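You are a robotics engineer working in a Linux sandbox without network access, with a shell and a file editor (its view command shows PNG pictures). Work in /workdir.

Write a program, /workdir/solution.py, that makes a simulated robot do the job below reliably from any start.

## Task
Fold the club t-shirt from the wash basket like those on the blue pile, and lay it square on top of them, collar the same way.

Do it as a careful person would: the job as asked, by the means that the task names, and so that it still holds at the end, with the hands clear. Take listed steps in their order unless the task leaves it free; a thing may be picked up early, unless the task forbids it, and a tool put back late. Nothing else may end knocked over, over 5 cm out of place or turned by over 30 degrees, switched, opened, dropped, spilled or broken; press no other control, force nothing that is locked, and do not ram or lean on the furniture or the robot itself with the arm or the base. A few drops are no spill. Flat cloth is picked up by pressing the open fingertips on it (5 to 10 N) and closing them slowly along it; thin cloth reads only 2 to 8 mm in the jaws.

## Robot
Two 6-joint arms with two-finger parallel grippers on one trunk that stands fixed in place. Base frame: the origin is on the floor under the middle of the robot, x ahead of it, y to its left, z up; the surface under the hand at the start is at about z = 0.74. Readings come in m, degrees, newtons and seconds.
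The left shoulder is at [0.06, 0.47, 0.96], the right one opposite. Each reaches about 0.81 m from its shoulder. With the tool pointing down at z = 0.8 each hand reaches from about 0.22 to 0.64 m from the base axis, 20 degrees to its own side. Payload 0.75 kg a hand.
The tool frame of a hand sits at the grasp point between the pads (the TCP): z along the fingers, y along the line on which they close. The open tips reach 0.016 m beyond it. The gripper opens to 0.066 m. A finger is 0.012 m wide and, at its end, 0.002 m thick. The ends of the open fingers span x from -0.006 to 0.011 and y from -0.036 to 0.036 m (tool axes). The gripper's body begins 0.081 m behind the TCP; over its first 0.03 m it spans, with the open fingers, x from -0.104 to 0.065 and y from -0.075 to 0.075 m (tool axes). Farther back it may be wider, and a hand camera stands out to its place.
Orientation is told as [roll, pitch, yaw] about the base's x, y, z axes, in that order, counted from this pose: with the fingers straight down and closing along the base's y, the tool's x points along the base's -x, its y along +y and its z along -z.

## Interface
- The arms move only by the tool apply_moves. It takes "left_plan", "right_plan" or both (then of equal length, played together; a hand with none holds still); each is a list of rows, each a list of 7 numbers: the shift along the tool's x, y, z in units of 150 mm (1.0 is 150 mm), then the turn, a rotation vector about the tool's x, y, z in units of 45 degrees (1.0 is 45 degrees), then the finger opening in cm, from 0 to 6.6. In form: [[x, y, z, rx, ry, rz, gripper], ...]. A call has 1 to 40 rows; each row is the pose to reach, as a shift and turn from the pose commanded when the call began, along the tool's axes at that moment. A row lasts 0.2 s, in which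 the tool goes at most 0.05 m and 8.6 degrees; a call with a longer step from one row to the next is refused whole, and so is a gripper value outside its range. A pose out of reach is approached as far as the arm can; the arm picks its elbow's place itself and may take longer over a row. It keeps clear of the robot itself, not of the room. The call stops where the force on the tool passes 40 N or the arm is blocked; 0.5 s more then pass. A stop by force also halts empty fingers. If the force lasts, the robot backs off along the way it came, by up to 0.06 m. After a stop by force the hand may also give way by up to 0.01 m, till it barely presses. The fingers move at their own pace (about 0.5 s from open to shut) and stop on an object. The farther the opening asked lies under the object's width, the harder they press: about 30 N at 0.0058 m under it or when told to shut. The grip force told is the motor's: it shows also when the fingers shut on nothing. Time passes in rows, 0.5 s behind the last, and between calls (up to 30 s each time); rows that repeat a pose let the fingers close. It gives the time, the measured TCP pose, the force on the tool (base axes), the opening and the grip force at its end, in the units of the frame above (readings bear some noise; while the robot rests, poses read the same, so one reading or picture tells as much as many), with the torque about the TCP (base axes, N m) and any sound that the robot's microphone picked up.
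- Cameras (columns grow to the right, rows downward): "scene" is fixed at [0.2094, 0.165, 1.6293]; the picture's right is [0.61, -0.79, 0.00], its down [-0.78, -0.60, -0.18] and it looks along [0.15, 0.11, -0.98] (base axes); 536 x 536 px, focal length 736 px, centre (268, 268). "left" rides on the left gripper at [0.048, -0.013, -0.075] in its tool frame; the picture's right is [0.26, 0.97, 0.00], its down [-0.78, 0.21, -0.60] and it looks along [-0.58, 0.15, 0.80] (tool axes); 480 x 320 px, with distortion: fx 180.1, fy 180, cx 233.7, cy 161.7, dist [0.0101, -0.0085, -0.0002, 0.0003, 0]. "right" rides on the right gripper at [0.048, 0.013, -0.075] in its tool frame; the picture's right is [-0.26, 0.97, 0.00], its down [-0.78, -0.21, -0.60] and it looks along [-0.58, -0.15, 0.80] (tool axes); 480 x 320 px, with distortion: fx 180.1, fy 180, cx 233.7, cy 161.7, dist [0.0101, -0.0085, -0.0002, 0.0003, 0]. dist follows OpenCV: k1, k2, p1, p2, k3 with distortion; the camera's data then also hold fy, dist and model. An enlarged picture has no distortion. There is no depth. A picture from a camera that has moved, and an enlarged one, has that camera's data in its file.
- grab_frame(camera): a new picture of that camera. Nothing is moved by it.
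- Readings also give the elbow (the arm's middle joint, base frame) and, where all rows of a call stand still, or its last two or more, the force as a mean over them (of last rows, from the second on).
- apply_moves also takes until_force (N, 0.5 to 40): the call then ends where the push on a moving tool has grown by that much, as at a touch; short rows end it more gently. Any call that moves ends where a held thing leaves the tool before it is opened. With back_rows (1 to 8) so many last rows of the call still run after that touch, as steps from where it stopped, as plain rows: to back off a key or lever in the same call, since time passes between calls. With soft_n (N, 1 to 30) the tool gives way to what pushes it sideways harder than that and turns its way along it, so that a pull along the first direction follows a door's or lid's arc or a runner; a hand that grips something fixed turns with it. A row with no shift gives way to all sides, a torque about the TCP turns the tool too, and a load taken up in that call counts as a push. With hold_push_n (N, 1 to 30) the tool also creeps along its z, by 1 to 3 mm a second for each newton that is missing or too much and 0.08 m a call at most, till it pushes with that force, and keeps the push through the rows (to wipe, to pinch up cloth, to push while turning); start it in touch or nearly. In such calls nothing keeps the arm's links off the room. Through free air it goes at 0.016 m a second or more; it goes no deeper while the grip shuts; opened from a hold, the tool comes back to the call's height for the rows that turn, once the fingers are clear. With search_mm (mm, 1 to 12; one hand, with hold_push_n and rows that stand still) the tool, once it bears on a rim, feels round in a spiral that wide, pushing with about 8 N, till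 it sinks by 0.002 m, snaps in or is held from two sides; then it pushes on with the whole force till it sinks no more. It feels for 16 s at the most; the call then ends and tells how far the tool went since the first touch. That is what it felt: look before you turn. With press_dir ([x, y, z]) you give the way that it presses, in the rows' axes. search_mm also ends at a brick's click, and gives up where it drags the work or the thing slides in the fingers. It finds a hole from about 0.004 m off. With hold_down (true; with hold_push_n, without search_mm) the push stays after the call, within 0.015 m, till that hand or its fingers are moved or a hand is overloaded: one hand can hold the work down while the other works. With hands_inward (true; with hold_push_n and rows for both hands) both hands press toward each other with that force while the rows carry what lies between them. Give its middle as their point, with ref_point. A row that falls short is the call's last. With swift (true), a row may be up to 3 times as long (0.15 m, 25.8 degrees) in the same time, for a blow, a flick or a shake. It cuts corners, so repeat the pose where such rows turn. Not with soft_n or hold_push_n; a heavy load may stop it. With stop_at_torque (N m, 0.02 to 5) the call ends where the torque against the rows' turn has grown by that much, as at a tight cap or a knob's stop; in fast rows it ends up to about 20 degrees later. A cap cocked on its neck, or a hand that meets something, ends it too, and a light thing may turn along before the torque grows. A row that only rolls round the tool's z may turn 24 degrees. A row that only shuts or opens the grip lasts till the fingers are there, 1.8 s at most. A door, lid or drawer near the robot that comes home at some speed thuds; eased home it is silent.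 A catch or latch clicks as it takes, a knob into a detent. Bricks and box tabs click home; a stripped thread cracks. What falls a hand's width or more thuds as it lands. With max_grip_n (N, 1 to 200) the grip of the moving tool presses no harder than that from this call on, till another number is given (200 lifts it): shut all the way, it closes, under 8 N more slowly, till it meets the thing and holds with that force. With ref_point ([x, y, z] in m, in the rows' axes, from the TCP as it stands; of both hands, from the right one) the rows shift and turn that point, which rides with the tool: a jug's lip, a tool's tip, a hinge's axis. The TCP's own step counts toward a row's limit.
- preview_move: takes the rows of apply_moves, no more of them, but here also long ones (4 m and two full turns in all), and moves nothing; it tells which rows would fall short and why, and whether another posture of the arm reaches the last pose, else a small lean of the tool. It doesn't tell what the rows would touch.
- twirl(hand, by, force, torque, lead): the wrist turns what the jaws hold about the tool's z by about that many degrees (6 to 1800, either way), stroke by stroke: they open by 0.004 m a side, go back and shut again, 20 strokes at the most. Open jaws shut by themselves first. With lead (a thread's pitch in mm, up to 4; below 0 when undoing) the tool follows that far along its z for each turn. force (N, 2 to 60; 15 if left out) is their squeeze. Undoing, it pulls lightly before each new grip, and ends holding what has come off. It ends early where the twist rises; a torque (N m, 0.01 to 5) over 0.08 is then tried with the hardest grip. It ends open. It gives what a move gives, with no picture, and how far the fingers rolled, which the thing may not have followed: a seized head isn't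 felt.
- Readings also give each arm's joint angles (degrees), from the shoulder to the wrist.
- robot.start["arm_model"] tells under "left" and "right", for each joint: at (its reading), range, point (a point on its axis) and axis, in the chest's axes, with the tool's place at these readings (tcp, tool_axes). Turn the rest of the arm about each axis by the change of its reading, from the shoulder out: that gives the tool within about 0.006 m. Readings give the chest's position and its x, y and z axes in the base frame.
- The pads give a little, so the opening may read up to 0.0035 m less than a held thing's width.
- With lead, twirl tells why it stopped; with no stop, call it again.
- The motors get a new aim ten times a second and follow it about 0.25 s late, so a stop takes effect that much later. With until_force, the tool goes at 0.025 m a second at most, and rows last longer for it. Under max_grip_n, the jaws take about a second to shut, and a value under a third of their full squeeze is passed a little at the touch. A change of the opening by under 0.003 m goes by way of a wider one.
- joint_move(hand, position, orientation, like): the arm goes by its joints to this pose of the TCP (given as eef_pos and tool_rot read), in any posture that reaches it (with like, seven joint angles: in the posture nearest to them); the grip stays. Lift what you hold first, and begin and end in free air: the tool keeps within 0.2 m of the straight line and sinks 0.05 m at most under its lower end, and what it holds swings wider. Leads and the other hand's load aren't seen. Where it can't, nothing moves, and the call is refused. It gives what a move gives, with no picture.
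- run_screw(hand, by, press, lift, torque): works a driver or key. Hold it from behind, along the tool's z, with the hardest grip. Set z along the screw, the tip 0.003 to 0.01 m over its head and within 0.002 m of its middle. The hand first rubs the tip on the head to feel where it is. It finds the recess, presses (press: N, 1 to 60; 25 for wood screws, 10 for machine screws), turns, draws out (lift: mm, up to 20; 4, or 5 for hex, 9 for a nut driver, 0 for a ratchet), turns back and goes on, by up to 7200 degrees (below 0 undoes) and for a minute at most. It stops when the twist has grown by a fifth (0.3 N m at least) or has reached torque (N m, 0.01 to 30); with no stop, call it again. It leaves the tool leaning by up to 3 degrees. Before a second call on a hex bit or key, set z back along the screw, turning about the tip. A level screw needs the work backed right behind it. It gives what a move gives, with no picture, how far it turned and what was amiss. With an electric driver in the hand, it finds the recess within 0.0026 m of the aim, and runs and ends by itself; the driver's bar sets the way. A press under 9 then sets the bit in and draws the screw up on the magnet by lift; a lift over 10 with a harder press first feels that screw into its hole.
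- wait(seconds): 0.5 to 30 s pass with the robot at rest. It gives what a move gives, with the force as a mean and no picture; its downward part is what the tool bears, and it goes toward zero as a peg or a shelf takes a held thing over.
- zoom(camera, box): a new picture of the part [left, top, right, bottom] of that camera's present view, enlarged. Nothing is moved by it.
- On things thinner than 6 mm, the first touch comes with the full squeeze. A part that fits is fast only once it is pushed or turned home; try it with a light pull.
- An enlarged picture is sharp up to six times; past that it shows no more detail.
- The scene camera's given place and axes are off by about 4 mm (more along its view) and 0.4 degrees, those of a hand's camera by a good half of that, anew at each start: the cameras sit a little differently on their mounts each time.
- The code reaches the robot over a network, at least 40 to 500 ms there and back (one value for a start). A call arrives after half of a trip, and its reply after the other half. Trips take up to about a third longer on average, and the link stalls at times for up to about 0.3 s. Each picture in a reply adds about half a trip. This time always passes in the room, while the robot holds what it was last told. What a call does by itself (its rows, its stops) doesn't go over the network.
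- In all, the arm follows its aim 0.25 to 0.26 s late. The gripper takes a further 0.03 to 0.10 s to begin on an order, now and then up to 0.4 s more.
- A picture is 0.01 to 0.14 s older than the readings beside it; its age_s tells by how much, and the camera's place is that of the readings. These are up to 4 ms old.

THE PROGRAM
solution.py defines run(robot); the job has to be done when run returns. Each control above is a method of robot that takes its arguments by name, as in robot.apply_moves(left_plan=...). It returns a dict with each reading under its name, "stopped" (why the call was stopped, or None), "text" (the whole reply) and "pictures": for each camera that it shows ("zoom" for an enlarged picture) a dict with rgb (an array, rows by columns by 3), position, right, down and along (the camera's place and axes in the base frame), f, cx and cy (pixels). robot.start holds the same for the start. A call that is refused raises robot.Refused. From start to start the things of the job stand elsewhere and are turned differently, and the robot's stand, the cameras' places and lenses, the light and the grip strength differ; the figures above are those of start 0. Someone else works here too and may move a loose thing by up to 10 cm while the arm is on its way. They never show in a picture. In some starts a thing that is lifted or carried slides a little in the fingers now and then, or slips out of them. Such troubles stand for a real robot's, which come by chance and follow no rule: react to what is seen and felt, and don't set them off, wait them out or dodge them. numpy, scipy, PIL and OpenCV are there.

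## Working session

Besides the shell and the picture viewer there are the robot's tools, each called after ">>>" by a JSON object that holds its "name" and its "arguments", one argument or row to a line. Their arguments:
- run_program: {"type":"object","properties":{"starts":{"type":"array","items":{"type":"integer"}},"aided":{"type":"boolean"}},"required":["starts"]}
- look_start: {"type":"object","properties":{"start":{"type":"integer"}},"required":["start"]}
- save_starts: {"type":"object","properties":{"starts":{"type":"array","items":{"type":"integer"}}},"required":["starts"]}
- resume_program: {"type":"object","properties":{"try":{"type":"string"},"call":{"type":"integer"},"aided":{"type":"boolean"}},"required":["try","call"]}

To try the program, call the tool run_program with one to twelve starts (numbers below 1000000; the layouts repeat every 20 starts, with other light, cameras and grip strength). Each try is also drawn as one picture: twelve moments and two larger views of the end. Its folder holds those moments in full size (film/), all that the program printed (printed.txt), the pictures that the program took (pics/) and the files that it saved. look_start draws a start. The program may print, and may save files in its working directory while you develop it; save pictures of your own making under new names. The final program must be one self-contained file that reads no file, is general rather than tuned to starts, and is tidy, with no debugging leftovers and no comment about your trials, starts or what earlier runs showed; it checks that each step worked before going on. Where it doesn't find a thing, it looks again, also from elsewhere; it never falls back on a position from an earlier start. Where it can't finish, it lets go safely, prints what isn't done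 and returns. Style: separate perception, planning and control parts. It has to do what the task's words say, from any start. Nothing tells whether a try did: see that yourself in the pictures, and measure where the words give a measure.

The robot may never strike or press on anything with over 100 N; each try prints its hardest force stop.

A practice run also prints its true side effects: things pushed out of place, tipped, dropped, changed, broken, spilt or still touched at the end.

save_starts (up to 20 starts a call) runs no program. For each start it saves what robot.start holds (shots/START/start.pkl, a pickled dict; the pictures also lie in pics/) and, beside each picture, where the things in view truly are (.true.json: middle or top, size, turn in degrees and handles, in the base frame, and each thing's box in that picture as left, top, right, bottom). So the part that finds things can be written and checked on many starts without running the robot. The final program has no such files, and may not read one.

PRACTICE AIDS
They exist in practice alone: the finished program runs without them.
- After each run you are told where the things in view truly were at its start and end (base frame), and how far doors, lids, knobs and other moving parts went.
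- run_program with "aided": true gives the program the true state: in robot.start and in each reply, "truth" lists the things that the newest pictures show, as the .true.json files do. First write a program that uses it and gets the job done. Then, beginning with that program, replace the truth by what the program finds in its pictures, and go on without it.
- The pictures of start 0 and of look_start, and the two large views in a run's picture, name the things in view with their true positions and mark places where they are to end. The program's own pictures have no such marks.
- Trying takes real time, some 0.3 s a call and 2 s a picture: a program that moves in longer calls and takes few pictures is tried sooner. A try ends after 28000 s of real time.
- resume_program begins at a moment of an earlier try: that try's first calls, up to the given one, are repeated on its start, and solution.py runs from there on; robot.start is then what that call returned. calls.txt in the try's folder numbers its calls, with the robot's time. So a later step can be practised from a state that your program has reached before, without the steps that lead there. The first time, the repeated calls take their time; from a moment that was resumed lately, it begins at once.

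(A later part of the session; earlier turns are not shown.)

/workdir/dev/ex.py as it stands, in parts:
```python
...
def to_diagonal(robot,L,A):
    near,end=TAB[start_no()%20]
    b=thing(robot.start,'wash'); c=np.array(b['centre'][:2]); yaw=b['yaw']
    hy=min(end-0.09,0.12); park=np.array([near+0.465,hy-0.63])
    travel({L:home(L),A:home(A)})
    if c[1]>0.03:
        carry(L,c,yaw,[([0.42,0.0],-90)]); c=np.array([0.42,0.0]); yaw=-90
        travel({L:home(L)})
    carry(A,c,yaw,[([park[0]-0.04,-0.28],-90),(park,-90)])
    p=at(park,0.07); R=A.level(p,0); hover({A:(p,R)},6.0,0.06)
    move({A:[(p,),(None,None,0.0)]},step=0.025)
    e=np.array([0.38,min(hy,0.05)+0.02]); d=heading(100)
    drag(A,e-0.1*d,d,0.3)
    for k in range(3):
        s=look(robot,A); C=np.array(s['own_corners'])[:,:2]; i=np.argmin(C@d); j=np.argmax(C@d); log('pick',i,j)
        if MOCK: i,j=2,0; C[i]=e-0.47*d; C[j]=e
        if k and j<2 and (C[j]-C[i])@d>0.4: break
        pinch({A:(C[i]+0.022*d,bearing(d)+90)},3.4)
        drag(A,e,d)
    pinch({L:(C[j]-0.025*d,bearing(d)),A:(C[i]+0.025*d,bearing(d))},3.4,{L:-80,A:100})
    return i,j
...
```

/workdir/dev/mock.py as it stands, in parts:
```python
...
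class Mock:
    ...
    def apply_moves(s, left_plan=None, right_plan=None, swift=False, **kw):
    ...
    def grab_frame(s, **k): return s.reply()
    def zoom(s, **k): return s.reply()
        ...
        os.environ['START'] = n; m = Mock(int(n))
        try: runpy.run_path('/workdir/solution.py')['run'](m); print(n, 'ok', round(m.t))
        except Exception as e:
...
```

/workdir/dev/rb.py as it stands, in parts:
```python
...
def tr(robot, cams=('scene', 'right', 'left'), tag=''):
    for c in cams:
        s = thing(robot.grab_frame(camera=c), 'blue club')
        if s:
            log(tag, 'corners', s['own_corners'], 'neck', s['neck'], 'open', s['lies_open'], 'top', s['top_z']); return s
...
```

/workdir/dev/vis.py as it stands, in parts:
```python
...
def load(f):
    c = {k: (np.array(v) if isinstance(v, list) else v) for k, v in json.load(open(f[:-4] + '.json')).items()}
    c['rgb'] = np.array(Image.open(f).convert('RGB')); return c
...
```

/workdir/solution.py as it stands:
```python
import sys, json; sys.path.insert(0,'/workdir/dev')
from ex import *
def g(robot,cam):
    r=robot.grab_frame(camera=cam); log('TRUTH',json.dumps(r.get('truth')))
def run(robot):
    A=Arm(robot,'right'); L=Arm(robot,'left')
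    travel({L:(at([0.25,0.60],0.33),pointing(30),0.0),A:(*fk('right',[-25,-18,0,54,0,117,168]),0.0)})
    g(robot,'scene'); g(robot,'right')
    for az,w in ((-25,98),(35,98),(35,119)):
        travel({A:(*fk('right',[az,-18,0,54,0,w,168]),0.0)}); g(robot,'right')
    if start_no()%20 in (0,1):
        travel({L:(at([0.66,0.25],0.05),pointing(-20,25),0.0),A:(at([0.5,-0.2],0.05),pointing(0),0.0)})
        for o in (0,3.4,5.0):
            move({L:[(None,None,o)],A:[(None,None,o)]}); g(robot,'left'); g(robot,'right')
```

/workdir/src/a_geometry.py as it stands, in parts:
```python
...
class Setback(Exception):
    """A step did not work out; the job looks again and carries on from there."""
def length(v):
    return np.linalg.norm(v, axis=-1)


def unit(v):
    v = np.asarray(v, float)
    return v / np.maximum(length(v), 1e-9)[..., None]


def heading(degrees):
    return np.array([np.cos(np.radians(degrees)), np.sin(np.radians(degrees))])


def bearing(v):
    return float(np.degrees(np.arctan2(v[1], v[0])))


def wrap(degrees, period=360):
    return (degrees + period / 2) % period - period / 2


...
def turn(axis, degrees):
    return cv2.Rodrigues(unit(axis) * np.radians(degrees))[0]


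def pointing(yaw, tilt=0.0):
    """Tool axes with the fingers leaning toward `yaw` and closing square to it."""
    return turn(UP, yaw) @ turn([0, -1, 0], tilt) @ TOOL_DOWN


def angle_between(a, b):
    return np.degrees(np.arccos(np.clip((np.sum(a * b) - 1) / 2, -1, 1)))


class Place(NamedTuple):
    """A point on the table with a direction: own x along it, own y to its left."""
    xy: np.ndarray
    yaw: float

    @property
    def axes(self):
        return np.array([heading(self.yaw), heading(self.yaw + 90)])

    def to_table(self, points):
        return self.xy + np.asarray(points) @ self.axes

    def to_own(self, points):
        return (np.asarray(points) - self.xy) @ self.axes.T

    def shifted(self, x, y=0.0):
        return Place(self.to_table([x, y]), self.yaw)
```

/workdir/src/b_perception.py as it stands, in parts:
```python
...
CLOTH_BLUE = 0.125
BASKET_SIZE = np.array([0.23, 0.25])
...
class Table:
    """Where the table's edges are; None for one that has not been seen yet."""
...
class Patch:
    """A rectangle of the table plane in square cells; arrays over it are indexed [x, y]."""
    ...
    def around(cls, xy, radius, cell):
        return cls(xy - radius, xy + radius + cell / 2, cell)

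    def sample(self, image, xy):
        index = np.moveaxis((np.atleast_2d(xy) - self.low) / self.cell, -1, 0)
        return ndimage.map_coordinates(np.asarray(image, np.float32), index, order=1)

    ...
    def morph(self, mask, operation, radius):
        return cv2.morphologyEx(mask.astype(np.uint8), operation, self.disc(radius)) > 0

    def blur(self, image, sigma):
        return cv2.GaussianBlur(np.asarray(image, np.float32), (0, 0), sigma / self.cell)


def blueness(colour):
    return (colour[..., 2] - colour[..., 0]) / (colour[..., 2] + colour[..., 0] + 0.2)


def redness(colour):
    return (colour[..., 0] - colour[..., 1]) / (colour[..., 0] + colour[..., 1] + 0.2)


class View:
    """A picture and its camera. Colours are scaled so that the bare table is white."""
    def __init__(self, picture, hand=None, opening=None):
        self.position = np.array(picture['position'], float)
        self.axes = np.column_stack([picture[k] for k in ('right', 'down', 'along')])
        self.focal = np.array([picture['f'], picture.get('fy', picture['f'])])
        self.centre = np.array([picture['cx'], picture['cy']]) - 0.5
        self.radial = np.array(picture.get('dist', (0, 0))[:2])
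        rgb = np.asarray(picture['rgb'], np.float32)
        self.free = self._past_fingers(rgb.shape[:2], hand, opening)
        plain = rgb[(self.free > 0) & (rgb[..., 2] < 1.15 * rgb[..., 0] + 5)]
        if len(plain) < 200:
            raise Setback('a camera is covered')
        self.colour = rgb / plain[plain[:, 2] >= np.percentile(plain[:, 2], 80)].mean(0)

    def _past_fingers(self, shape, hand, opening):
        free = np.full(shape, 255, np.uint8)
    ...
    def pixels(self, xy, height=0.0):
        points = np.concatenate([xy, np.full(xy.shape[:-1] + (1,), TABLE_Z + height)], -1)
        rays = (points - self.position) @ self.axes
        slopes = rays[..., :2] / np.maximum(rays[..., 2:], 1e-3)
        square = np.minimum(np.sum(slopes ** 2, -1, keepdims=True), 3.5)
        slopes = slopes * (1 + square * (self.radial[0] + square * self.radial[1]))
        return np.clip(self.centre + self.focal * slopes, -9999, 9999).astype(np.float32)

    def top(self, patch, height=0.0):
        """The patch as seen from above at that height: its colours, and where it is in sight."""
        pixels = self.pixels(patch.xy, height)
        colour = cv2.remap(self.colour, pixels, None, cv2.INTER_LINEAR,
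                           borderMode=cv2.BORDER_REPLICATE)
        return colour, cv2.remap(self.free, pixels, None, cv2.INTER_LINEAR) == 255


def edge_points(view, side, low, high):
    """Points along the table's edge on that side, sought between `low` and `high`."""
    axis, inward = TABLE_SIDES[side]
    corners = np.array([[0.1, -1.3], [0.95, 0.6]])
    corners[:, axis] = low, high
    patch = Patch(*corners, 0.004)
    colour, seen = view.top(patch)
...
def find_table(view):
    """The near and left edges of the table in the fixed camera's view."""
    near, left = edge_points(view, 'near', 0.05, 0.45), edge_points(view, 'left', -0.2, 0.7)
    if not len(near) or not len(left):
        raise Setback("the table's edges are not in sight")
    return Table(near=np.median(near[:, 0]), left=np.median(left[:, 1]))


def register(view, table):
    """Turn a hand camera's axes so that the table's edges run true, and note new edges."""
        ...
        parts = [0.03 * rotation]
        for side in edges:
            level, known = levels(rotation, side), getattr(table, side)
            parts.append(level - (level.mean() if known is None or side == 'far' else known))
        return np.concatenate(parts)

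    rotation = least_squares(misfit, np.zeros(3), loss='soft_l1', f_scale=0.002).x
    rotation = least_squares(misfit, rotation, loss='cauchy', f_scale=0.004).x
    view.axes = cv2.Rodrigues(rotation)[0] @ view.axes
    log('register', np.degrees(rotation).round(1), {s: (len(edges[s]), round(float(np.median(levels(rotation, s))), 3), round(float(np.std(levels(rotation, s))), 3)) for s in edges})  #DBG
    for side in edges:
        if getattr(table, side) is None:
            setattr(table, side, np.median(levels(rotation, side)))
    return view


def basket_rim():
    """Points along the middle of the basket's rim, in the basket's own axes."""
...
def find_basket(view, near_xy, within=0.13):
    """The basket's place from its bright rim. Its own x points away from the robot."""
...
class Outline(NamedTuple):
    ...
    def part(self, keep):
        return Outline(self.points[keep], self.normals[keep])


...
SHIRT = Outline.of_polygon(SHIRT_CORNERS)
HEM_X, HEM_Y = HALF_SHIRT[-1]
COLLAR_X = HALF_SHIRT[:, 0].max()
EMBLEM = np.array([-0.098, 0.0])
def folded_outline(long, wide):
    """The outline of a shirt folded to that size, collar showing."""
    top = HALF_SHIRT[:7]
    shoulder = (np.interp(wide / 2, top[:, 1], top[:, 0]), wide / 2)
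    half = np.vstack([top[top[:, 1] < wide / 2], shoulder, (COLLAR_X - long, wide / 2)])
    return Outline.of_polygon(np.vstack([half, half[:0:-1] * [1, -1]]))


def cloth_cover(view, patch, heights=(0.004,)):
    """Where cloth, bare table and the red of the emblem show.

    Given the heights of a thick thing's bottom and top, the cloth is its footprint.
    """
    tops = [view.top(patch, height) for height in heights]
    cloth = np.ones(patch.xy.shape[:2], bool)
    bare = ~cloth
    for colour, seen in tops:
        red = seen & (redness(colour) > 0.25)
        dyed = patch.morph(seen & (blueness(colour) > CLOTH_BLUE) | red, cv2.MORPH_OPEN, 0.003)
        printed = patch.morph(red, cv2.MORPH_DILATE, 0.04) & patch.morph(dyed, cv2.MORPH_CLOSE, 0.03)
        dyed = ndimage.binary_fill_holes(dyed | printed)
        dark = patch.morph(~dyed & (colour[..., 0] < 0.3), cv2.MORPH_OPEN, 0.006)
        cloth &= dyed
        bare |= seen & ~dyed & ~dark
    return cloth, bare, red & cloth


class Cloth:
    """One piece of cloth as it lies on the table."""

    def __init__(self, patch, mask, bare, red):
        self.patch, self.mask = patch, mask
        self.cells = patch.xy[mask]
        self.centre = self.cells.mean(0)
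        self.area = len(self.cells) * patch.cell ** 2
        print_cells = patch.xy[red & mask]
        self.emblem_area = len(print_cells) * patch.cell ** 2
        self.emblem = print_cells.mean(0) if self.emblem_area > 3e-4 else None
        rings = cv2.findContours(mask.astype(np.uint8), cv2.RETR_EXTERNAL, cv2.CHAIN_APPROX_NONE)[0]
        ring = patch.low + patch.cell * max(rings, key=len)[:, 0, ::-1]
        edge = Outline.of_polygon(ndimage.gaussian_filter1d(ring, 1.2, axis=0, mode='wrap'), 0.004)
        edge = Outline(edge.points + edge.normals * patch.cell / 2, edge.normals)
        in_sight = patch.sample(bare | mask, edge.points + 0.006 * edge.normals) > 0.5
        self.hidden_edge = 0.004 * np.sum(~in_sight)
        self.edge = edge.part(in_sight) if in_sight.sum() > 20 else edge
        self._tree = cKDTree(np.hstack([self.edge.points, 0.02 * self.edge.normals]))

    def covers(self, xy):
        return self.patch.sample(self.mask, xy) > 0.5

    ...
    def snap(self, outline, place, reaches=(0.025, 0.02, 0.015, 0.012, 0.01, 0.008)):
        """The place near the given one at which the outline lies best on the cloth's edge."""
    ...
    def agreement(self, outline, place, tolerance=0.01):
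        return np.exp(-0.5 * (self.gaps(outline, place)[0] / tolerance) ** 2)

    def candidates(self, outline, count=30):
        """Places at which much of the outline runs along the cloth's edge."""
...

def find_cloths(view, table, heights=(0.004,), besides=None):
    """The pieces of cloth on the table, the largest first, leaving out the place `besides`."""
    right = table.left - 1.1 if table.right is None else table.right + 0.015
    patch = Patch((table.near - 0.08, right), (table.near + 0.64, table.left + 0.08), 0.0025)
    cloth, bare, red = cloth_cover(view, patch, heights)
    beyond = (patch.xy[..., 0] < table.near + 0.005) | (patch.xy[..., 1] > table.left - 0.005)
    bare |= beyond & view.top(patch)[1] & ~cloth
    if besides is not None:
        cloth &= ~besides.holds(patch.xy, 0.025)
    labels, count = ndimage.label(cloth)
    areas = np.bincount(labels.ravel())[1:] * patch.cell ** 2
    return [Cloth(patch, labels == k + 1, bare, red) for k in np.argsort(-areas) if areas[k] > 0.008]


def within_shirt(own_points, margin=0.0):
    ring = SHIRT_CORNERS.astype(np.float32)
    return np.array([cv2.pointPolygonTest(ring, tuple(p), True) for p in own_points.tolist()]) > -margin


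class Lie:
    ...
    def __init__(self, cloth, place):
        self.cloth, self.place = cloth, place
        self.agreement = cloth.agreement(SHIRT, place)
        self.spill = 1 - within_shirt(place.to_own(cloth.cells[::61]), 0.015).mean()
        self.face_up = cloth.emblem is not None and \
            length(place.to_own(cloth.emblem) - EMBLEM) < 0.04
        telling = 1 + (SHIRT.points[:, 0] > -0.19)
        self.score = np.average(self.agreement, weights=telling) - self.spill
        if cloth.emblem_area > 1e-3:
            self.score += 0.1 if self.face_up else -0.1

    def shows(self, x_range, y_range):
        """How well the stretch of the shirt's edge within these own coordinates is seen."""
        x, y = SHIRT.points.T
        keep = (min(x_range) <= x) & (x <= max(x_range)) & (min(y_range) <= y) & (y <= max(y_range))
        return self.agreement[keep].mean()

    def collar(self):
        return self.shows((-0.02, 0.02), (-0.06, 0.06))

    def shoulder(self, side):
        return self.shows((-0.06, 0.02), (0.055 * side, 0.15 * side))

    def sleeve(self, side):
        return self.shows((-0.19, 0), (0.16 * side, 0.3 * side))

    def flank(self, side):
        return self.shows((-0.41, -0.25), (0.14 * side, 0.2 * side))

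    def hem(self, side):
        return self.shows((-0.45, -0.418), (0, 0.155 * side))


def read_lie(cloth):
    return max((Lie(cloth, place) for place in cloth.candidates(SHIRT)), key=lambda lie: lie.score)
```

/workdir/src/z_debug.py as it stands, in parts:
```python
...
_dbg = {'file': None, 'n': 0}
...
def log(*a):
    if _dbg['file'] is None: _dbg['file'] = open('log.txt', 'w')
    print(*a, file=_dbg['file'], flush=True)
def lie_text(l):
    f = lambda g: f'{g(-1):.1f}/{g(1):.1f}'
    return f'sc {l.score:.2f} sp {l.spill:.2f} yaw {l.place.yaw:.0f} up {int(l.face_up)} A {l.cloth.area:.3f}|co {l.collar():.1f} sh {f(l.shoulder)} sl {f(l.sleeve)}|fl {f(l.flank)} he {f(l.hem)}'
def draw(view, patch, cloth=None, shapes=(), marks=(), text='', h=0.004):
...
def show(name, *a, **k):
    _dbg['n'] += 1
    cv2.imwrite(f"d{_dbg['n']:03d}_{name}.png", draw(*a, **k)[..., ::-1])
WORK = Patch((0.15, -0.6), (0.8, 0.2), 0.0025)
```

View /workdir/pics/m.png

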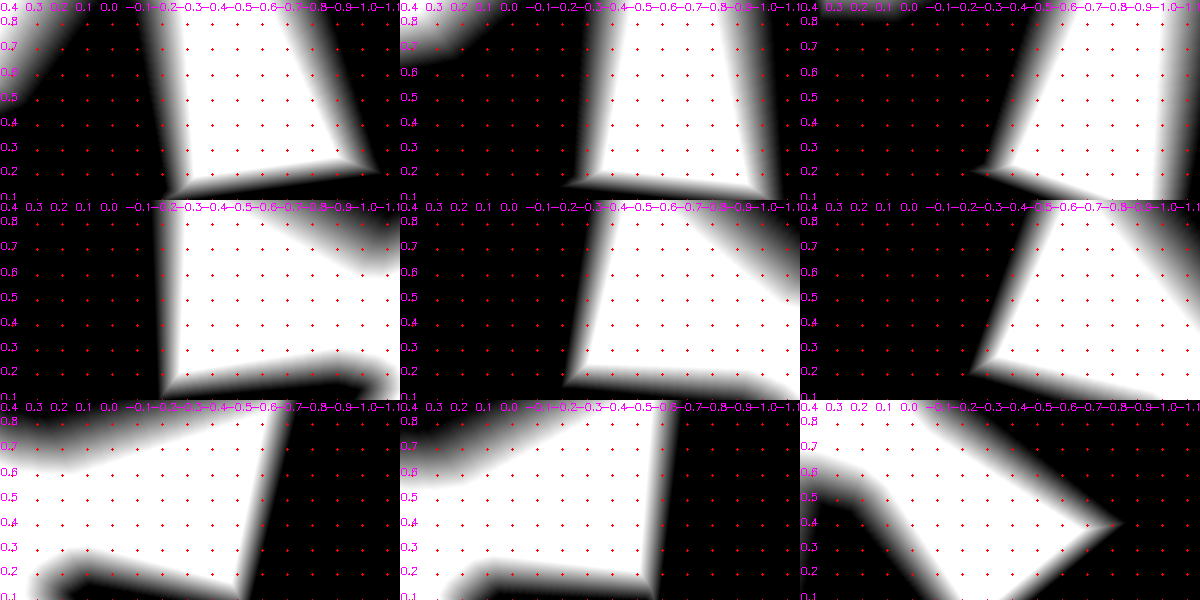

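```bash
cd /workdir/src && python3 - <<'E'
s=open('b_perception.py').read()
s=s.replace('''        self.colour = rgb / plain[plain[:, 2] >= np.percentile(plain[:, 2], 80)].mean(0)
''','''        self.colour = rgb / plain[plain[:, 2] >= np.percentile(plain[:, 2], 80)].mean(0)
        self.correction = np.eye(3)
''')
s=s.replace("rays = (points - self.position) @ self.axes\n","rays = (points - self.position) @ (self.correction @ self.axes)\n")
s=s.replace("view.axes = cv2.Rodrigues(rotation)[0] @ view.axes","view.correction = cv2.Rodrigues(rotation)[0]")
s=s.replace('''        return colour, cv2.remap(self.free, pixels, None, cv2.INTER_LINEAR) == 255
''','''        return colour, cv2.remap(self.free, pixels, None, cv2.INTER_LINEAR) == 255

    def box_around(self, xy):
        """A box of the picture's own shape that holds these table points with room to spare."""
        pixels, frame = self.pixels(xy), np.array(self.free.shape[::-1])
        size = frame * min(1, np.max((np.ptp(pixels, axis=0) + 24) / frame))
        low = np.clip((pixels.min(0) + pixels.max(0) - size) / 2, 0, frame - size)
        return [int(value) for value in (*low, *(low + size))]
''')
a=s.index('def cloth_cover'); b=s.index('class Cloth:')
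s=s[:a]+'''class Cover:
    """Where cloth, bare table and the red of the emblem show on a patch.

    For a thing of some thickness the cloth is its footprint.
    """

    def __init__(self, view, patch, thickness):
        self.patch, self.thickness = patch, thickness
        self.cloth = np.ones(patch.xy.shape[:2], bool)
        self.bare = ~self.cloth
        for height in (0.004, thickness):
            colour, self.seen = view.top(patch, height)
            self.dye = np.clip(blueness(colour) / (2 * CLOTH_BLUE), 0, 1)
            self.red = patch.morph(self.seen & (redness(colour) > 0.25), cv2.MORPH_OPEN, 0.003)
            dyed = patch.morph(self.seen & (self.dye > 0.5), cv2.MORPH_OPEN, 0.003) | self.red
            printed = patch.morph(self.red, cv2.MORPH_DILATE, 0.04)
            dyed |= printed & patch.morph(dyed, cv2.MORPH_CLOSE, 0.03)
            dyed = ndimage.binary_fill_holes(dyed)
            self.dark = patch.morph(~dyed & (colour[..., 0] < 0.3), cv2.MORPH_OPEN, 0.006)
            self.cloth &= dyed
            self.bare |= self.seen & ~dyed


'''+s[b:]
s=s.replace('''    def __init__(self, patch, mask, bare, red):
        self.patch, self.mask = patch, mask
''','''    def __init__(self, cover, mask):
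        self.cover, self.mask, patch = cover, mask, cover.patch
''').replace("patch.xy[red & mask]","patch.xy[cover.red & mask]").replace("patch.sample(bare | mask,","patch.sample(cover.bare | mask,").replace("return self.patch.sample(self.mask, xy) > 0.5","return self.cover.patch.sample(self.mask, xy) > 0.5")
a=s.index('def find_cloths'); b=s.index('def within_shirt')
s=s[:a]+'''def find_cloths(view, table, thickness, besides=None):
    """The pieces of cloth on the table, the largest first, leaving out the folded `besides`."""
    right = table.left - 1.1 if table.right is None else table.right + 0.015
    patch = Patch((table.near - 0.08, right), (table.near + 0.64, table.left + 0.08), 0.002)
    cover = Cover(view, patch, thickness)
    wanted = cover.cloth if besides is None else cover.cloth & ~besides.holds(patch.xy, 0.012)
    labels, _ = ndimage.label(wanted)
    areas = np.bincount(labels.ravel())[1:] * patch.cell ** 2
    return [Cloth(cover, labels == k + 1) for k in np.argsort(-areas) if areas[k] > 0.009]


def shift_seen(view, cloth, xy):
    """Where a close view has the cloth round a point, less where the map has it; and the misfit."""
    close = Cover(view, Patch.around(xy, 0.1, 0.002), cloth.cover.thickness)
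    weight = np.exp(-0.5 * (length(close.patch.xy - xy) / 0.045) ** 2) * (close.seen & ~close.dark)
    weight = np.float32(weight / max(weight.sum(), 1))
    wide = Patch.around(xy, 0.13, 0.002)
    mapped = wide.blur(cloth.cover.patch.sample(cloth.cover.dye, wide.xy), 0.002)
    dye = close.patch.blur(close.dye, 0.003)
    misfit = (cv2.matchTemplate(mapped ** 2, weight, cv2.TM_CCORR) + np.sum(weight * dye ** 2)
              - 2 * cv2.matchTemplate(mapped, weight * dye, cv2.TM_CCORR))
    shifts = -Patch.around(np.zeros(2), 0.03, 0.002).xy
    best = np.unravel_index(np.argmin(misfit + 15 * length(shifts) ** 2), misfit.shape)
    show('close', view, Patch.around(xy, 0.1, 0.001), None, [cloth.edge.points + shifts[best]], [xy, xy + shifts[best]], f'{shifts[best]} {misfit[best]:.3f}', cloth.cover.thickness)  #DBG
    return shifts[best], misfit[best]


'''+s[b:]
s=s.replace("cloth.cells[::61]","cloth.cells[::97]")
s+='''

class Folded:
    """A shirt that is folded to a rectangle: its middle, its size, and how neat it is."""

    def __init__(self, cloth, yaw=None):
        self.cloth = cloth
        sides = cv2.minAreaRect(cloth.cells[::7].astype(np.float32))[1]
        if yaw is not None:
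            sides = np.ptp(Place(cloth.centre, yaw).to_own(cloth.edge.points), axis=0)
        outline = folded_outline(max(sides), min(min(sides) - 0.01, 0.3))
        places = [p for p in cloth.candidates(outline) if yaw is None or abs(wrap(p.yaw - yaw)) < 45]
        place = max(places, key=lambda p: cloth.agreement(outline, p).mean(),
                    default=Place(cloth.centre, yaw))
        for _ in range(2):
            self._measure(place)
            outline = folded_outline(self.long, min(self.wide, 0.3))
            place = cloth.snap(outline, self.neck, reaches=(0.03,) * 4)
        self._measure(place)
        ring = self.neck.to_table(outline.points).astype(np.float32)
        depths = [cv2.pointPolygonTest(ring, tuple(p), True) for p in cloth.edge.points.tolist()]
        self.bulge, self.dent = -min(depths), max(depths)
        self.emblem = None if cloth.emblem is None else self.neck.to_own(cloth.emblem) - EMBLEM
        self.ring = ring  #DBG

    def _measure(self, place):
        points = place.to_own(self.cloth.edge.points)
        normals = self.cloth.edge.normals @ place.axes.T

        def side(direction):
            facing = normals @ direction
            return np.median(points[facing >= min(0.85, facing.max())] @ direction)

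        top, bottom = points[:, 0].max(), -side([-1, 0])
        left, right = side([0, 1]), -side([0, -1])
        self.long, self.wide = max(top - bottom, 0.1), max(left - right, 0.05)
        self.place = place.shifted((top + bottom) / 2, (left + right) / 2)
        self.neck = self.place.shifted(self.long / 2 - COLLAR_X)

    def holds(self, xy, margin=0.0):
        half = np.array([self.long, self.wide]) / 2 + margin
        return (np.abs(self.place.to_own(xy)) <= half).all(-1)
'''
open('b_perception.py','w').write(s)
E
cat > c_planning.py <<'E'
# =============================================================================
# Planning
# =============================================================================

OPEN, SHUT = 6.6, 0.0


class OutOfReach(Setback):
    pass


class Pose(NamedTuple):
    """Place, axes and finger opening (cm) of a hand; as a goal, None keeps a value."""
    p: np.ndarray = None
    axes: np.ndarray = None
    opening: float = None


class Grip(NamedTuple):
    """Where to pinch: the fingers close square to `yaw`, give or take `slack`."""
    xy: np.ndarray
    yaw: float
    opening: float = 3.6
    slack: int = 40
    tilt: float = 0.0


class Kinematics:
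    """What one arm can reach."""

    UPPER_ARM, FOREARM, HAND, ELBOW_OFFSET = 0.3059, 0.300, 0.1997, 11.25
    RANGE = np.array([[-175, 175], [-104, 70], [20, 178], [-120, 120], [8, 126], [-175, 175]])
    BODY = np.array([[x, y, z] for z in (-0.08, -0.12)
                     for x, y in ((0, 0.075), (0, -0.075), (-0.104, 0), (0.08, 0.03), (0.08, -0.03))])

    def __init__(self, hand):
        self.shoulder = np.array([0.06, 0.47 if hand == 'left' else -0.47, 0.96])
        self.wall = np.inf

    def azimuth(self, p):
        return bearing(p[:2] - self.shoulder[:2])

    def radius(self, p):
        return length(p[:2] - self.shoulder[:2])

    def pose(self, q, opening=None):
        waist = turn(UP, q[0])
        upper = waist @ turn([0, 1, 0], q[1] + self.ELBOW_OFFSET)
        fore = waist @ turn([0, 1, 0], q[1] + q[2])
        axes = fore @ turn(UP, q[3]) @ turn([0, 1, 0], q[4]) @ turn(UP, q[5])
        links = self.UPPER_ARM * upper + self.FOREARM * fore + self.HAND * axes
        return Pose(self.shoulder + links @ UP, axes, opening)

    def joints(self, p, axes):
        wrist = p - self.HAND * axes[:, 2] - self.shoulder
        span, a, b = length(wrist), self.UPPER_ARM, self.FOREARM
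        if not 0.1 < span < a + b - 0.002:
            return None
        pitch = bearing([wrist[2], length(wrist[:2])])
        upper = pitch - np.degrees(np.arccos((a * a + span ** 2 - b * b) / (2 * a * span)))
        fore = pitch + np.degrees(np.arccos((b * b + span ** 2 - a * a) / (2 * b * span)))
        m = (turn(UP, bearing(wrist)) @ turn([0, 1, 0], fore)).T @ axes
        upper -= self.ELBOW_OFFSET
        return np.array([bearing(wrist), upper, fore - upper, bearing(m[:2, 2]),
                         bearing([m[2, 2], length(m[:2, 2])]), bearing([-m[2, 0], m[2, 1]])])

    def allows(self, p, axes, spare=3):
        q = self.joints(p, axes)
        return q is not None and np.all(q > self.RANGE[:, 0] + spare * np.array([1, 1, 2, 3, 2, 1])) \
            and np.all(q < self.RANGE[:, 1] - spare * np.array([1, 1, 1, 3, 1, 1]))

    def clear(self, p, axes):
        """Whether the gripper's body keeps off the robot's stand and the wall."""
        x, _, z = (p + self.BODY @ axes.T).T
        return not np.any((x < 0.19) & (z < TABLE_Z + 0.12)) and max(x.max(), p[0]) < self.wall

    def lean(self, p, axes):
        """These axes, leant no more than it takes to reach the point."""
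        if self.allows(p, axes):
            return axes
        azimuth = self.azimuth(p)
        tilts = [t for t in range(-40, 150, 3) if self.allows(p, pointing(azimuth, t))]
        if tilts:
            pivot = np.cross(axes[:, 2], pointing(azimuth, np.median(tilts))[:, 2])
            for degrees in range(130):
                if self.allows(p, turn(pivot, degrees) @ axes):
                    return turn(pivot, degrees) @ axes
        raise OutOfReach(f'{p.round(2)} is out of reach')

    def level(self, p, yaw, slack=0, tilt=0.0):
        """Axes with a level closing line, as near to the yaw and tilt as the reach allows."""
        options = [(d, t) for d in range(-slack, slack + 1, 5) for t in range(-42, 43, 2)]
        for d, t in sorted(options, key=lambda o: 2 * o[0] ** 2 + (o[1] - tilt) ** 2):
            axes = pointing(yaw + d, t)
            if self.allows(p, axes, 6) and self.allows(p + 0.05 * UP, axes, 5) and self.clear(p, axes):
                return axes
        raise OutOfReach(f'{p.round(2)} is out of reach')

    def outward(self, xy, yaw):
        """Of the two yaws with the same closing line, the one that faces away from the shoulder."""
        return self.azimuth(xy) + wrap(yaw - self.azimuth(xy), 180)

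    def grip_axes(self, grip):
        return self.level(at(grip.xy, 0.016), grip.yaw, grip.slack, grip.tilt)

    def line(self, start, goal, count):
        """So many poses along the straight line to the goal."""
        p, axes, opening = (old if new is None else new for old, new in zip(start, goal))
        swing = Rotation.from_matrix(start.axes.T @ self.lean(p, axes)).as_rotvec()
        poses = []
        for share in np.arange(1, count + 1) / count:
            point = start.p + share * (p - start.p)
            turned = start.axes @ cv2.Rodrigues(share * swing)[0]
            poses.append(Pose(point, self.lean(point, turned), opening))
        return poses

    def sweep(self, start, goal, step, degrees):
        """Poses along an even motion of the joints to the goal."""
        first, last = self.joints(start.p, self.lean(*start[:2])), self.joints(*goal[:2])
        opening = start.opening if goal.opening is None else goal.opening
        for count in range(1, 80):
            poses = [self.pose(q, opening) for q in np.linspace(first, last, count + 1)[1:]]
            if coarseness([start] + poses, step, degrees) <= 1:
                return poses
        raise OutOfReach('no smooth way leads there')


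def coarseness(poses, step, degrees):
    return max(max(length(b.p - a.p) / step, angle_between(a.axes, b.axes) / degrees)
               for a, b in zip(poses, poses[1:]))


def tip_drop(axes, opening):
    """How far the lowest point of the fingertips lies under the grasp point."""
    tips = [[x, y * opening / 200, 0.016] for x in (-0.006, 0.006) for y in (-1, 1)]
    return -np.min(tips @ axes[2])


REST = {'left': Pose(at((0.25, 0.60), 0.33), pointing(30), 3.6),
        'right': Pose(at((0.30, -0.45), 0.36), pointing(0), OPEN)}
OVERVIEW_JOINTS = (76, -19, 32, 0, 106, 142)


def lookout_joints(kinematics, xy):
    """Joints that hold the right camera high, seeing across the table between open fingers."""
    return np.clip(kinematics.azimuth(np.array([0.5, xy[1]])) + 13, -35, 55), -14, 32, 0, 97, 163


def both(left_xy, toward, span, left_height, right_height=None, roll=0.0):
    """Poses of two hands that hold cloth between them, `toward` leading from left to right."""
    right_height = left_height if right_height is None else right_height
    right_xy = left_xy + np.sqrt(span ** 2 - (right_height - left_height) ** 2) * heading(toward)
    rolled = turn([*heading(toward), 0], roll)
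    return (Pose(at(left_xy, left_height), rolled @ pointing(toward, 15)),
            Pose(at(right_xy, right_height), rolled @ pointing(toward + 180, 15)))


class Planner:
    """Chooses grips and paths from what has been seen; it moves nothing."""

    DRAG_BEARING, LAY_BEARING, STRIP_BEARING = 100, -77, -107
    BASKET_WALL = (-BASKET_SIZE[0] / 2 + 0.002, 0.0)

    def __init__(self, left, right, table):
        self.left, self.right, self.table = left, right, table
        left.wall = right.wall = table.near + 0.59
        self.work_y = min(table.left - 0.03, 0.12)
        self.parking = Place(np.array([table.near + 0.465, -0.62]), 0.0)

    def can_pinch(self, kinematics, grip):
        if grip.xy[0] < self.table.near + 0.015 or grip.xy[1] > self.table.left - 0.012:
            return False
        try:
            kinematics.grip_axes(grip)
        except OutOfReach:
            return False
        return True

    def basket_route(self, basket, goal):
        """The hand that takes the basket's near wall next, and the places it slides it through."""
        handover = Place(np.array([0.43, 0.0]), 0.0)
        lane = Place(np.array([self.parking.xy[0], -0.3]), 0.0)
        is_left, goes_left = (p.to_table(self.BASKET_WALL)[1] > 0.055 for p in (basket, goal))
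        if is_left or goes_left and length(basket.xy - handover.xy) < 0.08:
            return 'left', [goal if goes_left else handover]
        end = handover if goes_left else goal
        crosses = (basket.xy[1] - lane.xy[1]) * (end.xy[1] - lane.xy[1]) < 0
        return 'right', [lane, end] if crosses else [end]

    def tip_grip(self, cloth, tip, inset=0.03):
        inward = cloth.inward(tip)
        xy = tip + inset * inward
        return Grip(xy, self.right.outward(xy, bearing(inward)), 4.0, slack=60)

    def drag_grip(self, lie, misses):
        """A hem corner if one shows, else a tip that stands out; another one after each miss."""
        cloth = lie.cloth
        tips = [self.hem_corner(lie, side) for side in self.sides(lie)]
        tips += [cloth.tip(heading(self.DRAG_BEARING + a)) for a in (180, 240, 120, 300, 60, 0)]
        grips = [self.tip_grip(cloth, tip) for tip in tips if tip is not None]
        grips = [grip for grip in grips if self.can_pinch(self.right, grip)]
        return grips[misses // 2 % len(grips)] if grips else None

    def drag_path(self, kinematics, hanging):
        """From where that much cloth hangs free, down a slope that draws it out on the table."""
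        way = heading(self.DRAG_BEARING)
        end = np.array([0.38, self.work_y - 0.04]) - 0.5 * (0.5 - hanging) * way
        top, bottom = at(end - hanging * way, hanging + 0.08), at(end, 0.03)
        return [Pose(top, kinematics.lean(top, pointing(kinematics.azimuth(top)))),
                Pose(top - 0.07 * UP), Pose(bottom, kinematics.level(bottom, self.DRAG_BEARING, 60))]

    def grip_pair(self, left_xy, right_xy, opening=3.6, slack=40):
        toward = bearing(right_xy - left_xy)
        grips = Grip(left_xy, toward, opening, slack), Grip(right_xy, toward + 180, opening, slack)
        possible = -170 < toward < -10 and self.can_pinch(self.left, grips[0]) \
            and self.can_pinch(self.right, grips[1])
        return grips if possible else None

    def end_grips(self, cloth):
        """Both ends of a shirt that has been drawn out long."""
        first = cloth.tip(heading(self.DRAG_BEARING))
        last = cloth.edge.points[length(cloth.edge.points - first).argmax()]
        if length(last - first) < 0.39:
            return None
        return self.grip_pair(*(tip + 0.026 * cloth.inward(tip) for tip in (first, last)))

    @staticmethod
    def sides(lie):
        """The shirt's sides, the better shown first; none if the outline cannot be trusted."""
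        if lie.score < 0.28 or lie.cloth.area < 0.075:
            return []
        return sorted((1, -1), key=lambda s: -(lie.sleeve(s) + lie.flank(s) + lie.hem(s)))

    @staticmethod
    def hem_corner(lie, side):
        corner = lie.place.to_table([HEM_X, side * HEM_Y])
        tip = lie.cloth.tip(unit([-1, 0.6 * side]) @ lie.place.axes, corner, 0.09)
        return tip if length(tip - corner) < 0.075 else None

    def side_grips(self, lie):
        """A hem corner and the shoulder above it, and which way to lay them so the front is up."""
        for side in self.sides(lie):
            corner = self.hem_corner(lie, side)
            if corner is None or lie.shoulder(side) < 0.45:
                continue
            grips = self.grip_pair(corner + 0.025 * lie.cloth.inward(corner),
                                   lie.top.to_table([-0.042, 0.115 * side]))
            if grips:
                return grips, side if lie.face_up else -side
        return None

    def lay_path(self, span, hanging, way):
        """Lift cloth until it hangs free, then lay it out away from the robot (+1) or toward it."""
        origin = Place(np.array([0.28, self.work_y - 0.09]), self.LAY_BEARING)
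        start, end = (-0.04, 0.29) if way > 0 else (hanging - 0.03, 0.0)
        stops = [(0.13, 0.25), (start + 0.08 * way, hanging + 0.1), (start, hanging + 0.02), (end, 0.03)]
        return [both(origin.to_table([0, out]), origin.yaw, span, height) for out, height in stops]

    def fold_grips(self, lie):
        """The ends of the near fold line, if the shirt lies front up and flat enough to fold."""
        flat = lie.face_up and lie.spill < 0.05 and lie.collar() > 0.5 and lie.sleeve(-1) > 0.4 \
            and min(lie.shoulder(-1), lie.flank(-1), lie.hem(-1)) > 0.5
        if not flat:
            return None
        return self.grip_pair(lie.bottom(-1).to_table([HEM_X + 0.018, -0.088]),
                              lie.top.to_table([-0.036, -0.102]), 4.0, slack=15)

    def thirds_path(self, span):
        """Lay the far third down going out, then the middle over it and the near third coming back."""
        end = Place(np.array([0.385, min(self.work_y, 0.06)]), self.STRIP_BEARING)
        stops = [(-0.025, 0.38, 0.40, 0), (-0.015, 0.30, 0.35, 0), (0.27, 0.19, 0.215, 0),
                 (0.19, 0.152, 0.175, 5), (0.10, 0.09, 0.107, 10), (0.0, 0.032, 0.035, 10)]
        return [both(np.array([0.38, 0.02]), self.LAY_BEARING, span, 0.2)] + \
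            [both(end.to_table([0, out]), end.yaw, span, *rest) for out, *rest in stops]

    @staticmethod
    def fold_line(strip, pile):
        return strip.neck.shifted(0.007 - pile.long), strip.wide / 2 - 0.019

    def half_grips(self, strip, pile):
        line, half = self.fold_line(strip, pile)
        return (Grip(line.to_table([0, -half]), line.yaw + 90, 5.0, 60, 25),
                Grip(line.to_table([0, half]), line.yaw + 90, 5.0, 60, -20))

    def half_path(self, strip, pile):
        """Raise the middle of the strip, and draw it over the hem half, which rolls under."""
        line, half = self.fold_line(strip, pile)
        stops = [(0.02, 0.11, 0.11), (0.04, 0.218, 0.201), (-0.02, 0.206, 0.19),
                 (-0.09, 0.167, 0.152), (-0.15, 0.11, 0.096), (-0.195, 0.047, 0.04)]
        return [(Pose(at(line.to_table([x, -half]), left), pointing(line.yaw + 90, 35)),
                 Pose(at(line.to_table([x, half]), right), pointing(line.yaw + 90, -20)))
                for x, left, right in stops]

    def waiting_place(self, pile):
        """Where the folded shirt is out of the basket's way."""
        return Place(np.array([self.table.near + 0.18, max(pile.place.xy[1] + 0.25, -0.45)]),
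                     pile.place.yaw)

    def launch_place(self, pile, packet):
        """In line with the pile beyond its collar, or as near to that as the hand can reach."""
        ideal = pile.place.shifted((pile.long + packet.long) / 2 + 0.018)
        for aside in np.arange(0, 0.12, 0.005):
            place = Place(ideal.xy + [0, aside], ideal.yaw - 100 * aside)
            if self.right.radius(place.to_table([-0.03, 0])) < 0.7:
                return place
        raise OutOfReach('there is no room behind the pile')

    def shove_path(self, places):
        """Poses of the open right hand that take a thing under its fingertips through the places."""
        options = []
        for first in range(-180, 180, 10):
            try:
                axes = [self.right.level(at(p.xy, 0.02), first + p.yaw - places[0].yaw) for p in places]
            except OutOfReach:
                continue
            rolls = [self.right.joints(at(p.xy, 0.02), a)[5] for p, a in zip(places, axes)]
            if np.abs(np.diff(rolls)).max() < 150:
                options.append((sum(1 + a[2, 2] for a in axes) + 1e-4 * np.abs(rolls).max(), axes))
        if not options:
            raise OutOfReach('the folded shirt is out of reach')
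        axes = min(options, key=lambda option: option[0])[1]
        return [Pose(at(p.xy, tip_drop(a, OPEN)), a, OPEN) for p, a in zip(places, axes)]

    @staticmethod
    def stack_grip(packet):
        return Grip(packet.place.to_table([0.035 - packet.long / 2, 0]), packet.place.yaw - 90, 4.5, 10)

    def stack_path(self, packet, pile, axes):
        """Draw the folded shirt by its fold edge over the pile's collar and down on its far end."""
        start = pile.place.to_own(self.stack_grip(packet).xy)
        end = 0.028 - packet.long / 2
        swing = -0.25 * start[1]
        stops = [(start[0] - 0.012, 0.5 * start[1], 0.102, 1), (0.097, 0.6 * swing, 0.114, 1),
                 (0.017, swing, 0.122, 1), (end + 0.048, 0.6 * swing, 0.117, 0.5),
                 (end, 0.2 * swing, 0.094, 0.25), (end, 0.2 * swing, 0.076, 0.25)]
        axes = turn(UP, pile.place.yaw - packet.place.yaw) @ axes
        poses = []
        for x, y, height, rising in stops:
            xy = pile.place.to_table([x, y])
            sag = rising * (0.062 * self.right.radius(xy) - 0.008)
            poses.append(Pose(at(xy, height + sag), axes))
        return poses
E
python3 - <<'E'
s=open('b_perception.py').read()
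s=s.replace('''    def shows(self, x_range, y_range):''','''    @property
    def top(self):
        """The shirt's place as its collar and shoulders have it."""
        x, y = SHIRT.points.T
        return self.cloth.snap(SHIRT.part((x > -0.06) & (np.abs(y) < 0.17)), self.place, (0.01,) * 4)

    def bottom(self, side):
        """The shirt's place as the hem corner of that side has it."""
        x, y = SHIRT.points.T
        return self.cloth.snap(SHIRT.part((x < -0.28) & (y * side > 0)), self.place, (0.015,) * 4)

    def shows(self, x_range, y_range):''')
open('b_perception.py','w').write(s)
E
cat > d_control.py <<'E'
# =============================================================================
# Control
# =============================================================================


class Arm:
    """One arm's last readings and the pose it was last told."""

    def __init__(self, hand, reply):
        self.hand, self.kinematics = hand, Kinematics(hand)
        self.read(reply)
        self.told = Pose(self.p + 0.006 * UP, TOOL_DOWN, OPEN)
        self.table_offset = 0.002

    def read(self, reply):
        self.p = np.array(reply[f'{self.hand}_eef_pos'])
        turned = Rotation.from_euler('xyz', reply[f'{self.hand}_tool_rot'], degrees=True)
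        self.axes = turned.as_matrix() @ TOOL_DOWN
        self.gap = reply[f'{self.hand}_finger_gap']
        self.force = np.array(reply[f'{self.hand}_ft_force'])

    @property
    def lag(self):
        return self.p - self.told.p

    @property
    def holding(self):
        return self.told.opening == SHUT and self.gap > 0.0007

    def row(self, pose):
        shift = self.told.axes.T @ (pose.p - self.told.p) / 0.15
        swing = Rotation.from_matrix(self.told.axes.T @ pose.axes).as_rotvec(degrees=True) / 45
        return [float(value) for value in (*shift, *swing, pose.opening)]

    def raised(self, height, xy=(0, 0)):
        return Pose(self.told.p + [*xy, height])


class Hands:
    """Moves the arms, takes the pictures, and checks each grip."""

    def __init__(self, robot):
        self.robot = robot
        self.left, self.right = Arm('left', robot.start), Arm('right', robot.start)
        self.arms = self.left, self.right

    def play(self, paths, swift=False):
        """Run one pose a row for each arm. A call that ends early is a setback."""
        count = max(len(path) for path in paths.values())
        paths = {arm: path + path[-1:] * (count - len(path)) for arm, path in paths.items()}
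        for first in range(0, count, 40):
            chunks = {arm: path[first:first + 40] for arm, path in paths.items()}
            plans = {f'{arm.hand}_plan': [arm.row(pose) for pose in chunk] for arm, chunk in chunks.items()}
            t0 = _time.time()  #DBG
            try:
                reply = self.robot.apply_moves(swift=swift, **plans)
            except self.robot.Refused as refusal:
                raise Setback(f'a move was refused: {refusal}') from refusal
            trouble = reply['stopped'] or 'out of reach' in reply['text'] and 'a pose was out of reach'
            for arm in self.arms:
                arm.read(reply)
            for arm, chunk in chunks.items():
                opening = SHUT if arm.gap < 0.012 else min(100 * arm.gap, OPEN)
                arm.told = Pose(arm.p, arm.axes, opening) if trouble else chunk[-1]
                log(f"  {reply['clock']:.1f} {arm.hand[0]} {chunk[-1].p} e{((arm.p - chunk[-1].p) * 1000).round().astype(int)} F{arm.force.round().astype(int)} tilt {np.degrees(np.arccos(-arm.told.axes[2, 2].clip(-1, 1))):.0f} gap {arm.gap * 1000:.1f} t{_time.time() - t0:.0f}")  #DBG
            _dbg['clock'] = reply['clock']; _dbg['calls'] = _dbg.get('calls', 0) + 1  #DBG
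            if trouble:
                raise Setback(trouble)

    def move(self, goals, step=0.04):
        """Go in straight lines through the goals, of which each arm has the same number."""
        paths = {arm: [arm.told] for arm in goals}
        for leg in zip(*goals.values()):
            count = 1
            while True:
                lines = {arm: arm.kinematics.line(paths[arm][-1], goal, count)
                         for arm, goal in zip(goals, leg)}
                excess = max(coarseness(paths[arm][-1:] + lines[arm], step, 8.0) for arm in goals)
                if excess <= 1:
                    break
                if count > 60:
                    raise OutOfReach('no smooth way leads there')
                count = max(count + 1, int(count * excess))
            for arm in goals:
                paths[arm] += lines[arm]
        self.play({arm: path[1:] for arm, path in paths.items()})

    def move_both(self, pairs, step=0.04):
        self.move(dict(zip(self.arms, zip(*pairs))), step)

    def travel(self, goals):
        """Take empty hands quickly through free air, drawn in on the way where need be."""
        paths = {}
        for arm, goal in goals.items():
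            kinematics = arm.kinematics
            goal = goal._replace(axes=kinematics.lean(goal.p, goal.axes))
            if coarseness([arm.told, goal], 0.002, 0.5) < 1 and goal.opening == arm.told.opening:
                continue
            path = kinematics.sweep(arm.told, goal, 0.11, 22)
            floor = min(arm.told.p[2], goal.p[2], TABLE_Z + 0.16) - 0.015
            if any(pose.p[2] < floor or not kinematics.clear(*pose[:2]) for pose in path[:-1]):
                q = kinematics.joints(*path[len(path) // 2][:2])
                via = kinematics.pose((q[0], -5, 95, 0, 90, q[5]), goal.opening)
                path = kinematics.sweep(arm.told, via, 0.11, 22) + kinematics.sweep(via, goal, 0.11, 22)
            paths[arm] = path
        if paths:
            self.play(paths, swift=True)

    def view(self, camera, box=None):
        reply = self.robot.grab_frame(camera=camera) if box is None else self.robot.zoom(camera=camera, box=box)
        picture = reply['pictures'][camera if box is None else 'zoom']
        note_truth(reply)  #DBG
        if camera == 'scene':
            return View(picture)
        return View(picture, camera, getattr(self, camera).told.opening)

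    def hover(self, spots, above):
        """Bring each hand to that height over its spot, coming down last so that it lags little."""
        self.travel({arm: spot._replace(p=spot.p + (above + 0.07) * UP) for arm, spot in spots.items()})
        self.move({arm: [spot._replace(p=spot.p + above * UP)] for arm, spot in spots.items()})

    def press(self, points):
        """Lower the hands onto the points until the fingertips bear lightly on what lies there."""
        self.move({arm: [Pose(p - arm.lag + 0.016 * UP)] for arm, p in points.items()}, 0.03)
        free = {arm: arm.force[2] for arm in points}
        self.move({arm: [Pose(p - arm.lag + (arm.table_offset - 0.002) * UP)]
                   for arm, p in points.items()}, 0.012)
        for _ in range(8):
            light = [arm for arm in points if arm.force[2] - free[arm] < 3.5]
            if not light:
                break
            self.move({arm: [arm.raised(-0.0028)] for arm in light})
        else:
            raise Setback('the fingers met nothing')
        hard = {arm: arm.force[2] - free[arm] - 6 for arm in points if arm.force[2] - free[arm] > 9}
        if hard:
            self.move({arm: [arm.raised(excess / 2500)] for arm, excess in hard.items()})

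    def pinch(self, grips, cloth):
        """Pinch up cloth at the grips, each corrected by a close look from the hand itself."""
        spots = {}
        for arm, grip in grips.items():
            axes = arm.kinematics.grip_axes(grip)
            spots[arm] = Pose(at(grip.xy, tip_drop(axes, grip.opening)), axes, grip.opening)
        self.hover(spots, 0.035 + cloth.cover.thickness)
        points = {}
        for arm, grip in grips.items():
            shift, misfit = shift_seen(self.view(arm.hand), cloth, grip.xy)
            log('shift', arm.hand, shift, round(float(misfit), 3))  #DBG
            if misfit > 0.2:
                raise Setback('the shirt is not where it was seen')
            points[arm] = spots[arm].p + [*shift, 0]
        self.press(points)
        self.move({arm: [Pose(opening=SHUT)] for arm in grips})
        for arm in grips:
            arm.table_offset = np.clip(arm.p[2] - points[arm][2], -0.006, 0.008)
        if not all(arm.holding for arm in grips):
            raise Setback('a pinch came up empty')
        return [points[arm] - spots[arm].p for arm in grips]

    def release(self, arms, opening=5.0, apart=0.0):
        """Open the hands and lift them off, two hands drawing apart as they rise."""
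        away = apart * unit((self.left.told.p - self.right.told.p)[:2])
        self.move({arm: [Pose(opening=opening), arm.raised(0.12, away if arm is self.left else -away)]
                   for arm in arms})

    def drag(self, arm, path):
        """Hang what the hand holds at the head of the path and draw it out along the rest."""
        if arm.told.p[2] < TABLE_Z + 0.25:
            self.move({arm: [Pose(at(arm.told.p, 0.25))]}, 0.048)
        self.play({arm: arm.kinematics.sweep(arm.told, path[0], 0.048, 8.3)})
        self.move({arm: path[1:]}, 0.045)
        self.release([arm], 6.0)

    def shove(self, path):
        """Press the open right hand on a thing at the head of the path and slide it along."""
        arm = self.right
        self.hover({arm: path[0]}, 0.05)
        self.press({arm: path[0].p + 0.006 * UP})
        offset = arm.told.p - path[0].p
        self.move({arm: [pose._replace(p=pose.p + offset) for pose in path[1:]]}, 0.03)
        self.move({arm: [arm.raised(0.11)]})
E
cat > e_job.py <<'E'
# =============================================================================
# The job
# =============================================================================

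FLAT, STRIP, PACKET, PILE = 0.006, 0.012, 0.02, 0.036


class Job:
    """Each step looks first, acts on what it sees, and names the step that comes next."""

    MOST_STEPS = 70

    def __init__(self, robot):
        self.hands = Hands(robot)
        self.table = self.plan = self.pile = self.basket = self.basket_home = None
        self.basket_away = False
        self.shirt_xy = None
        self.drawn_out = False
        self.misses = 0

    def run(self):
        step = self.survey
        step = dbg_resume(self) or step  #DBG
        for _ in range(self.MOST_STEPS):
            if dbg_step(self, step): return  #DBG
            try:
                step = step()
                self.misses = 0
            except Setback as setback:
                print(f'{step.__name__}: {setback}'[:100])
                log('SETBACK', setback)  #DBG
                self.misses += 1
                self.let_go()
            if step is None or self.misses > 8:
                break
        log('END', _dbg.get('clock'))  #DBG

    def let_go(self):
        """Put down whatever is still held, and lift the hands clear."""
        hands = self.hands
        for arm in hands.arms * 2:
            try:
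                if arm.holding and arm.p[2] > TABLE_Z + 0.14:
                    low = at((0.4, self.plan.work_y - 0.1), 0.04)
                    other = hands.left if arm is hands.right else hands.right
                    if not other.holding:
                        hands.travel({other: REST[other.hand]})
                    else:
                        low = at(arm.p, 0.04)
                    hands.move({arm: [Pose(low)]})
                if arm.p[2] <= TABLE_Z + 0.14:
                    hands.move({arm: [arm.raised(0.01)]})
                    hands.release([arm], max(arm.told.opening, 4.0))
            except Setback as setback:
                print(f'letting go: {setback}'[:100])

    # --- looking ---

    def look(self, xy=None):
        """A view from high up: of the middle of the table, or of its part about a point."""
        right = self.hands.right
        joints = OVERVIEW_JOINTS if xy is None else lookout_joints(right.kinematics, xy)
        self.hands.travel({self.hands.left: REST['left'], right: right.kinematics.pose(joints, OPEN)})
        return register(self.hands.view('right'), self.table)
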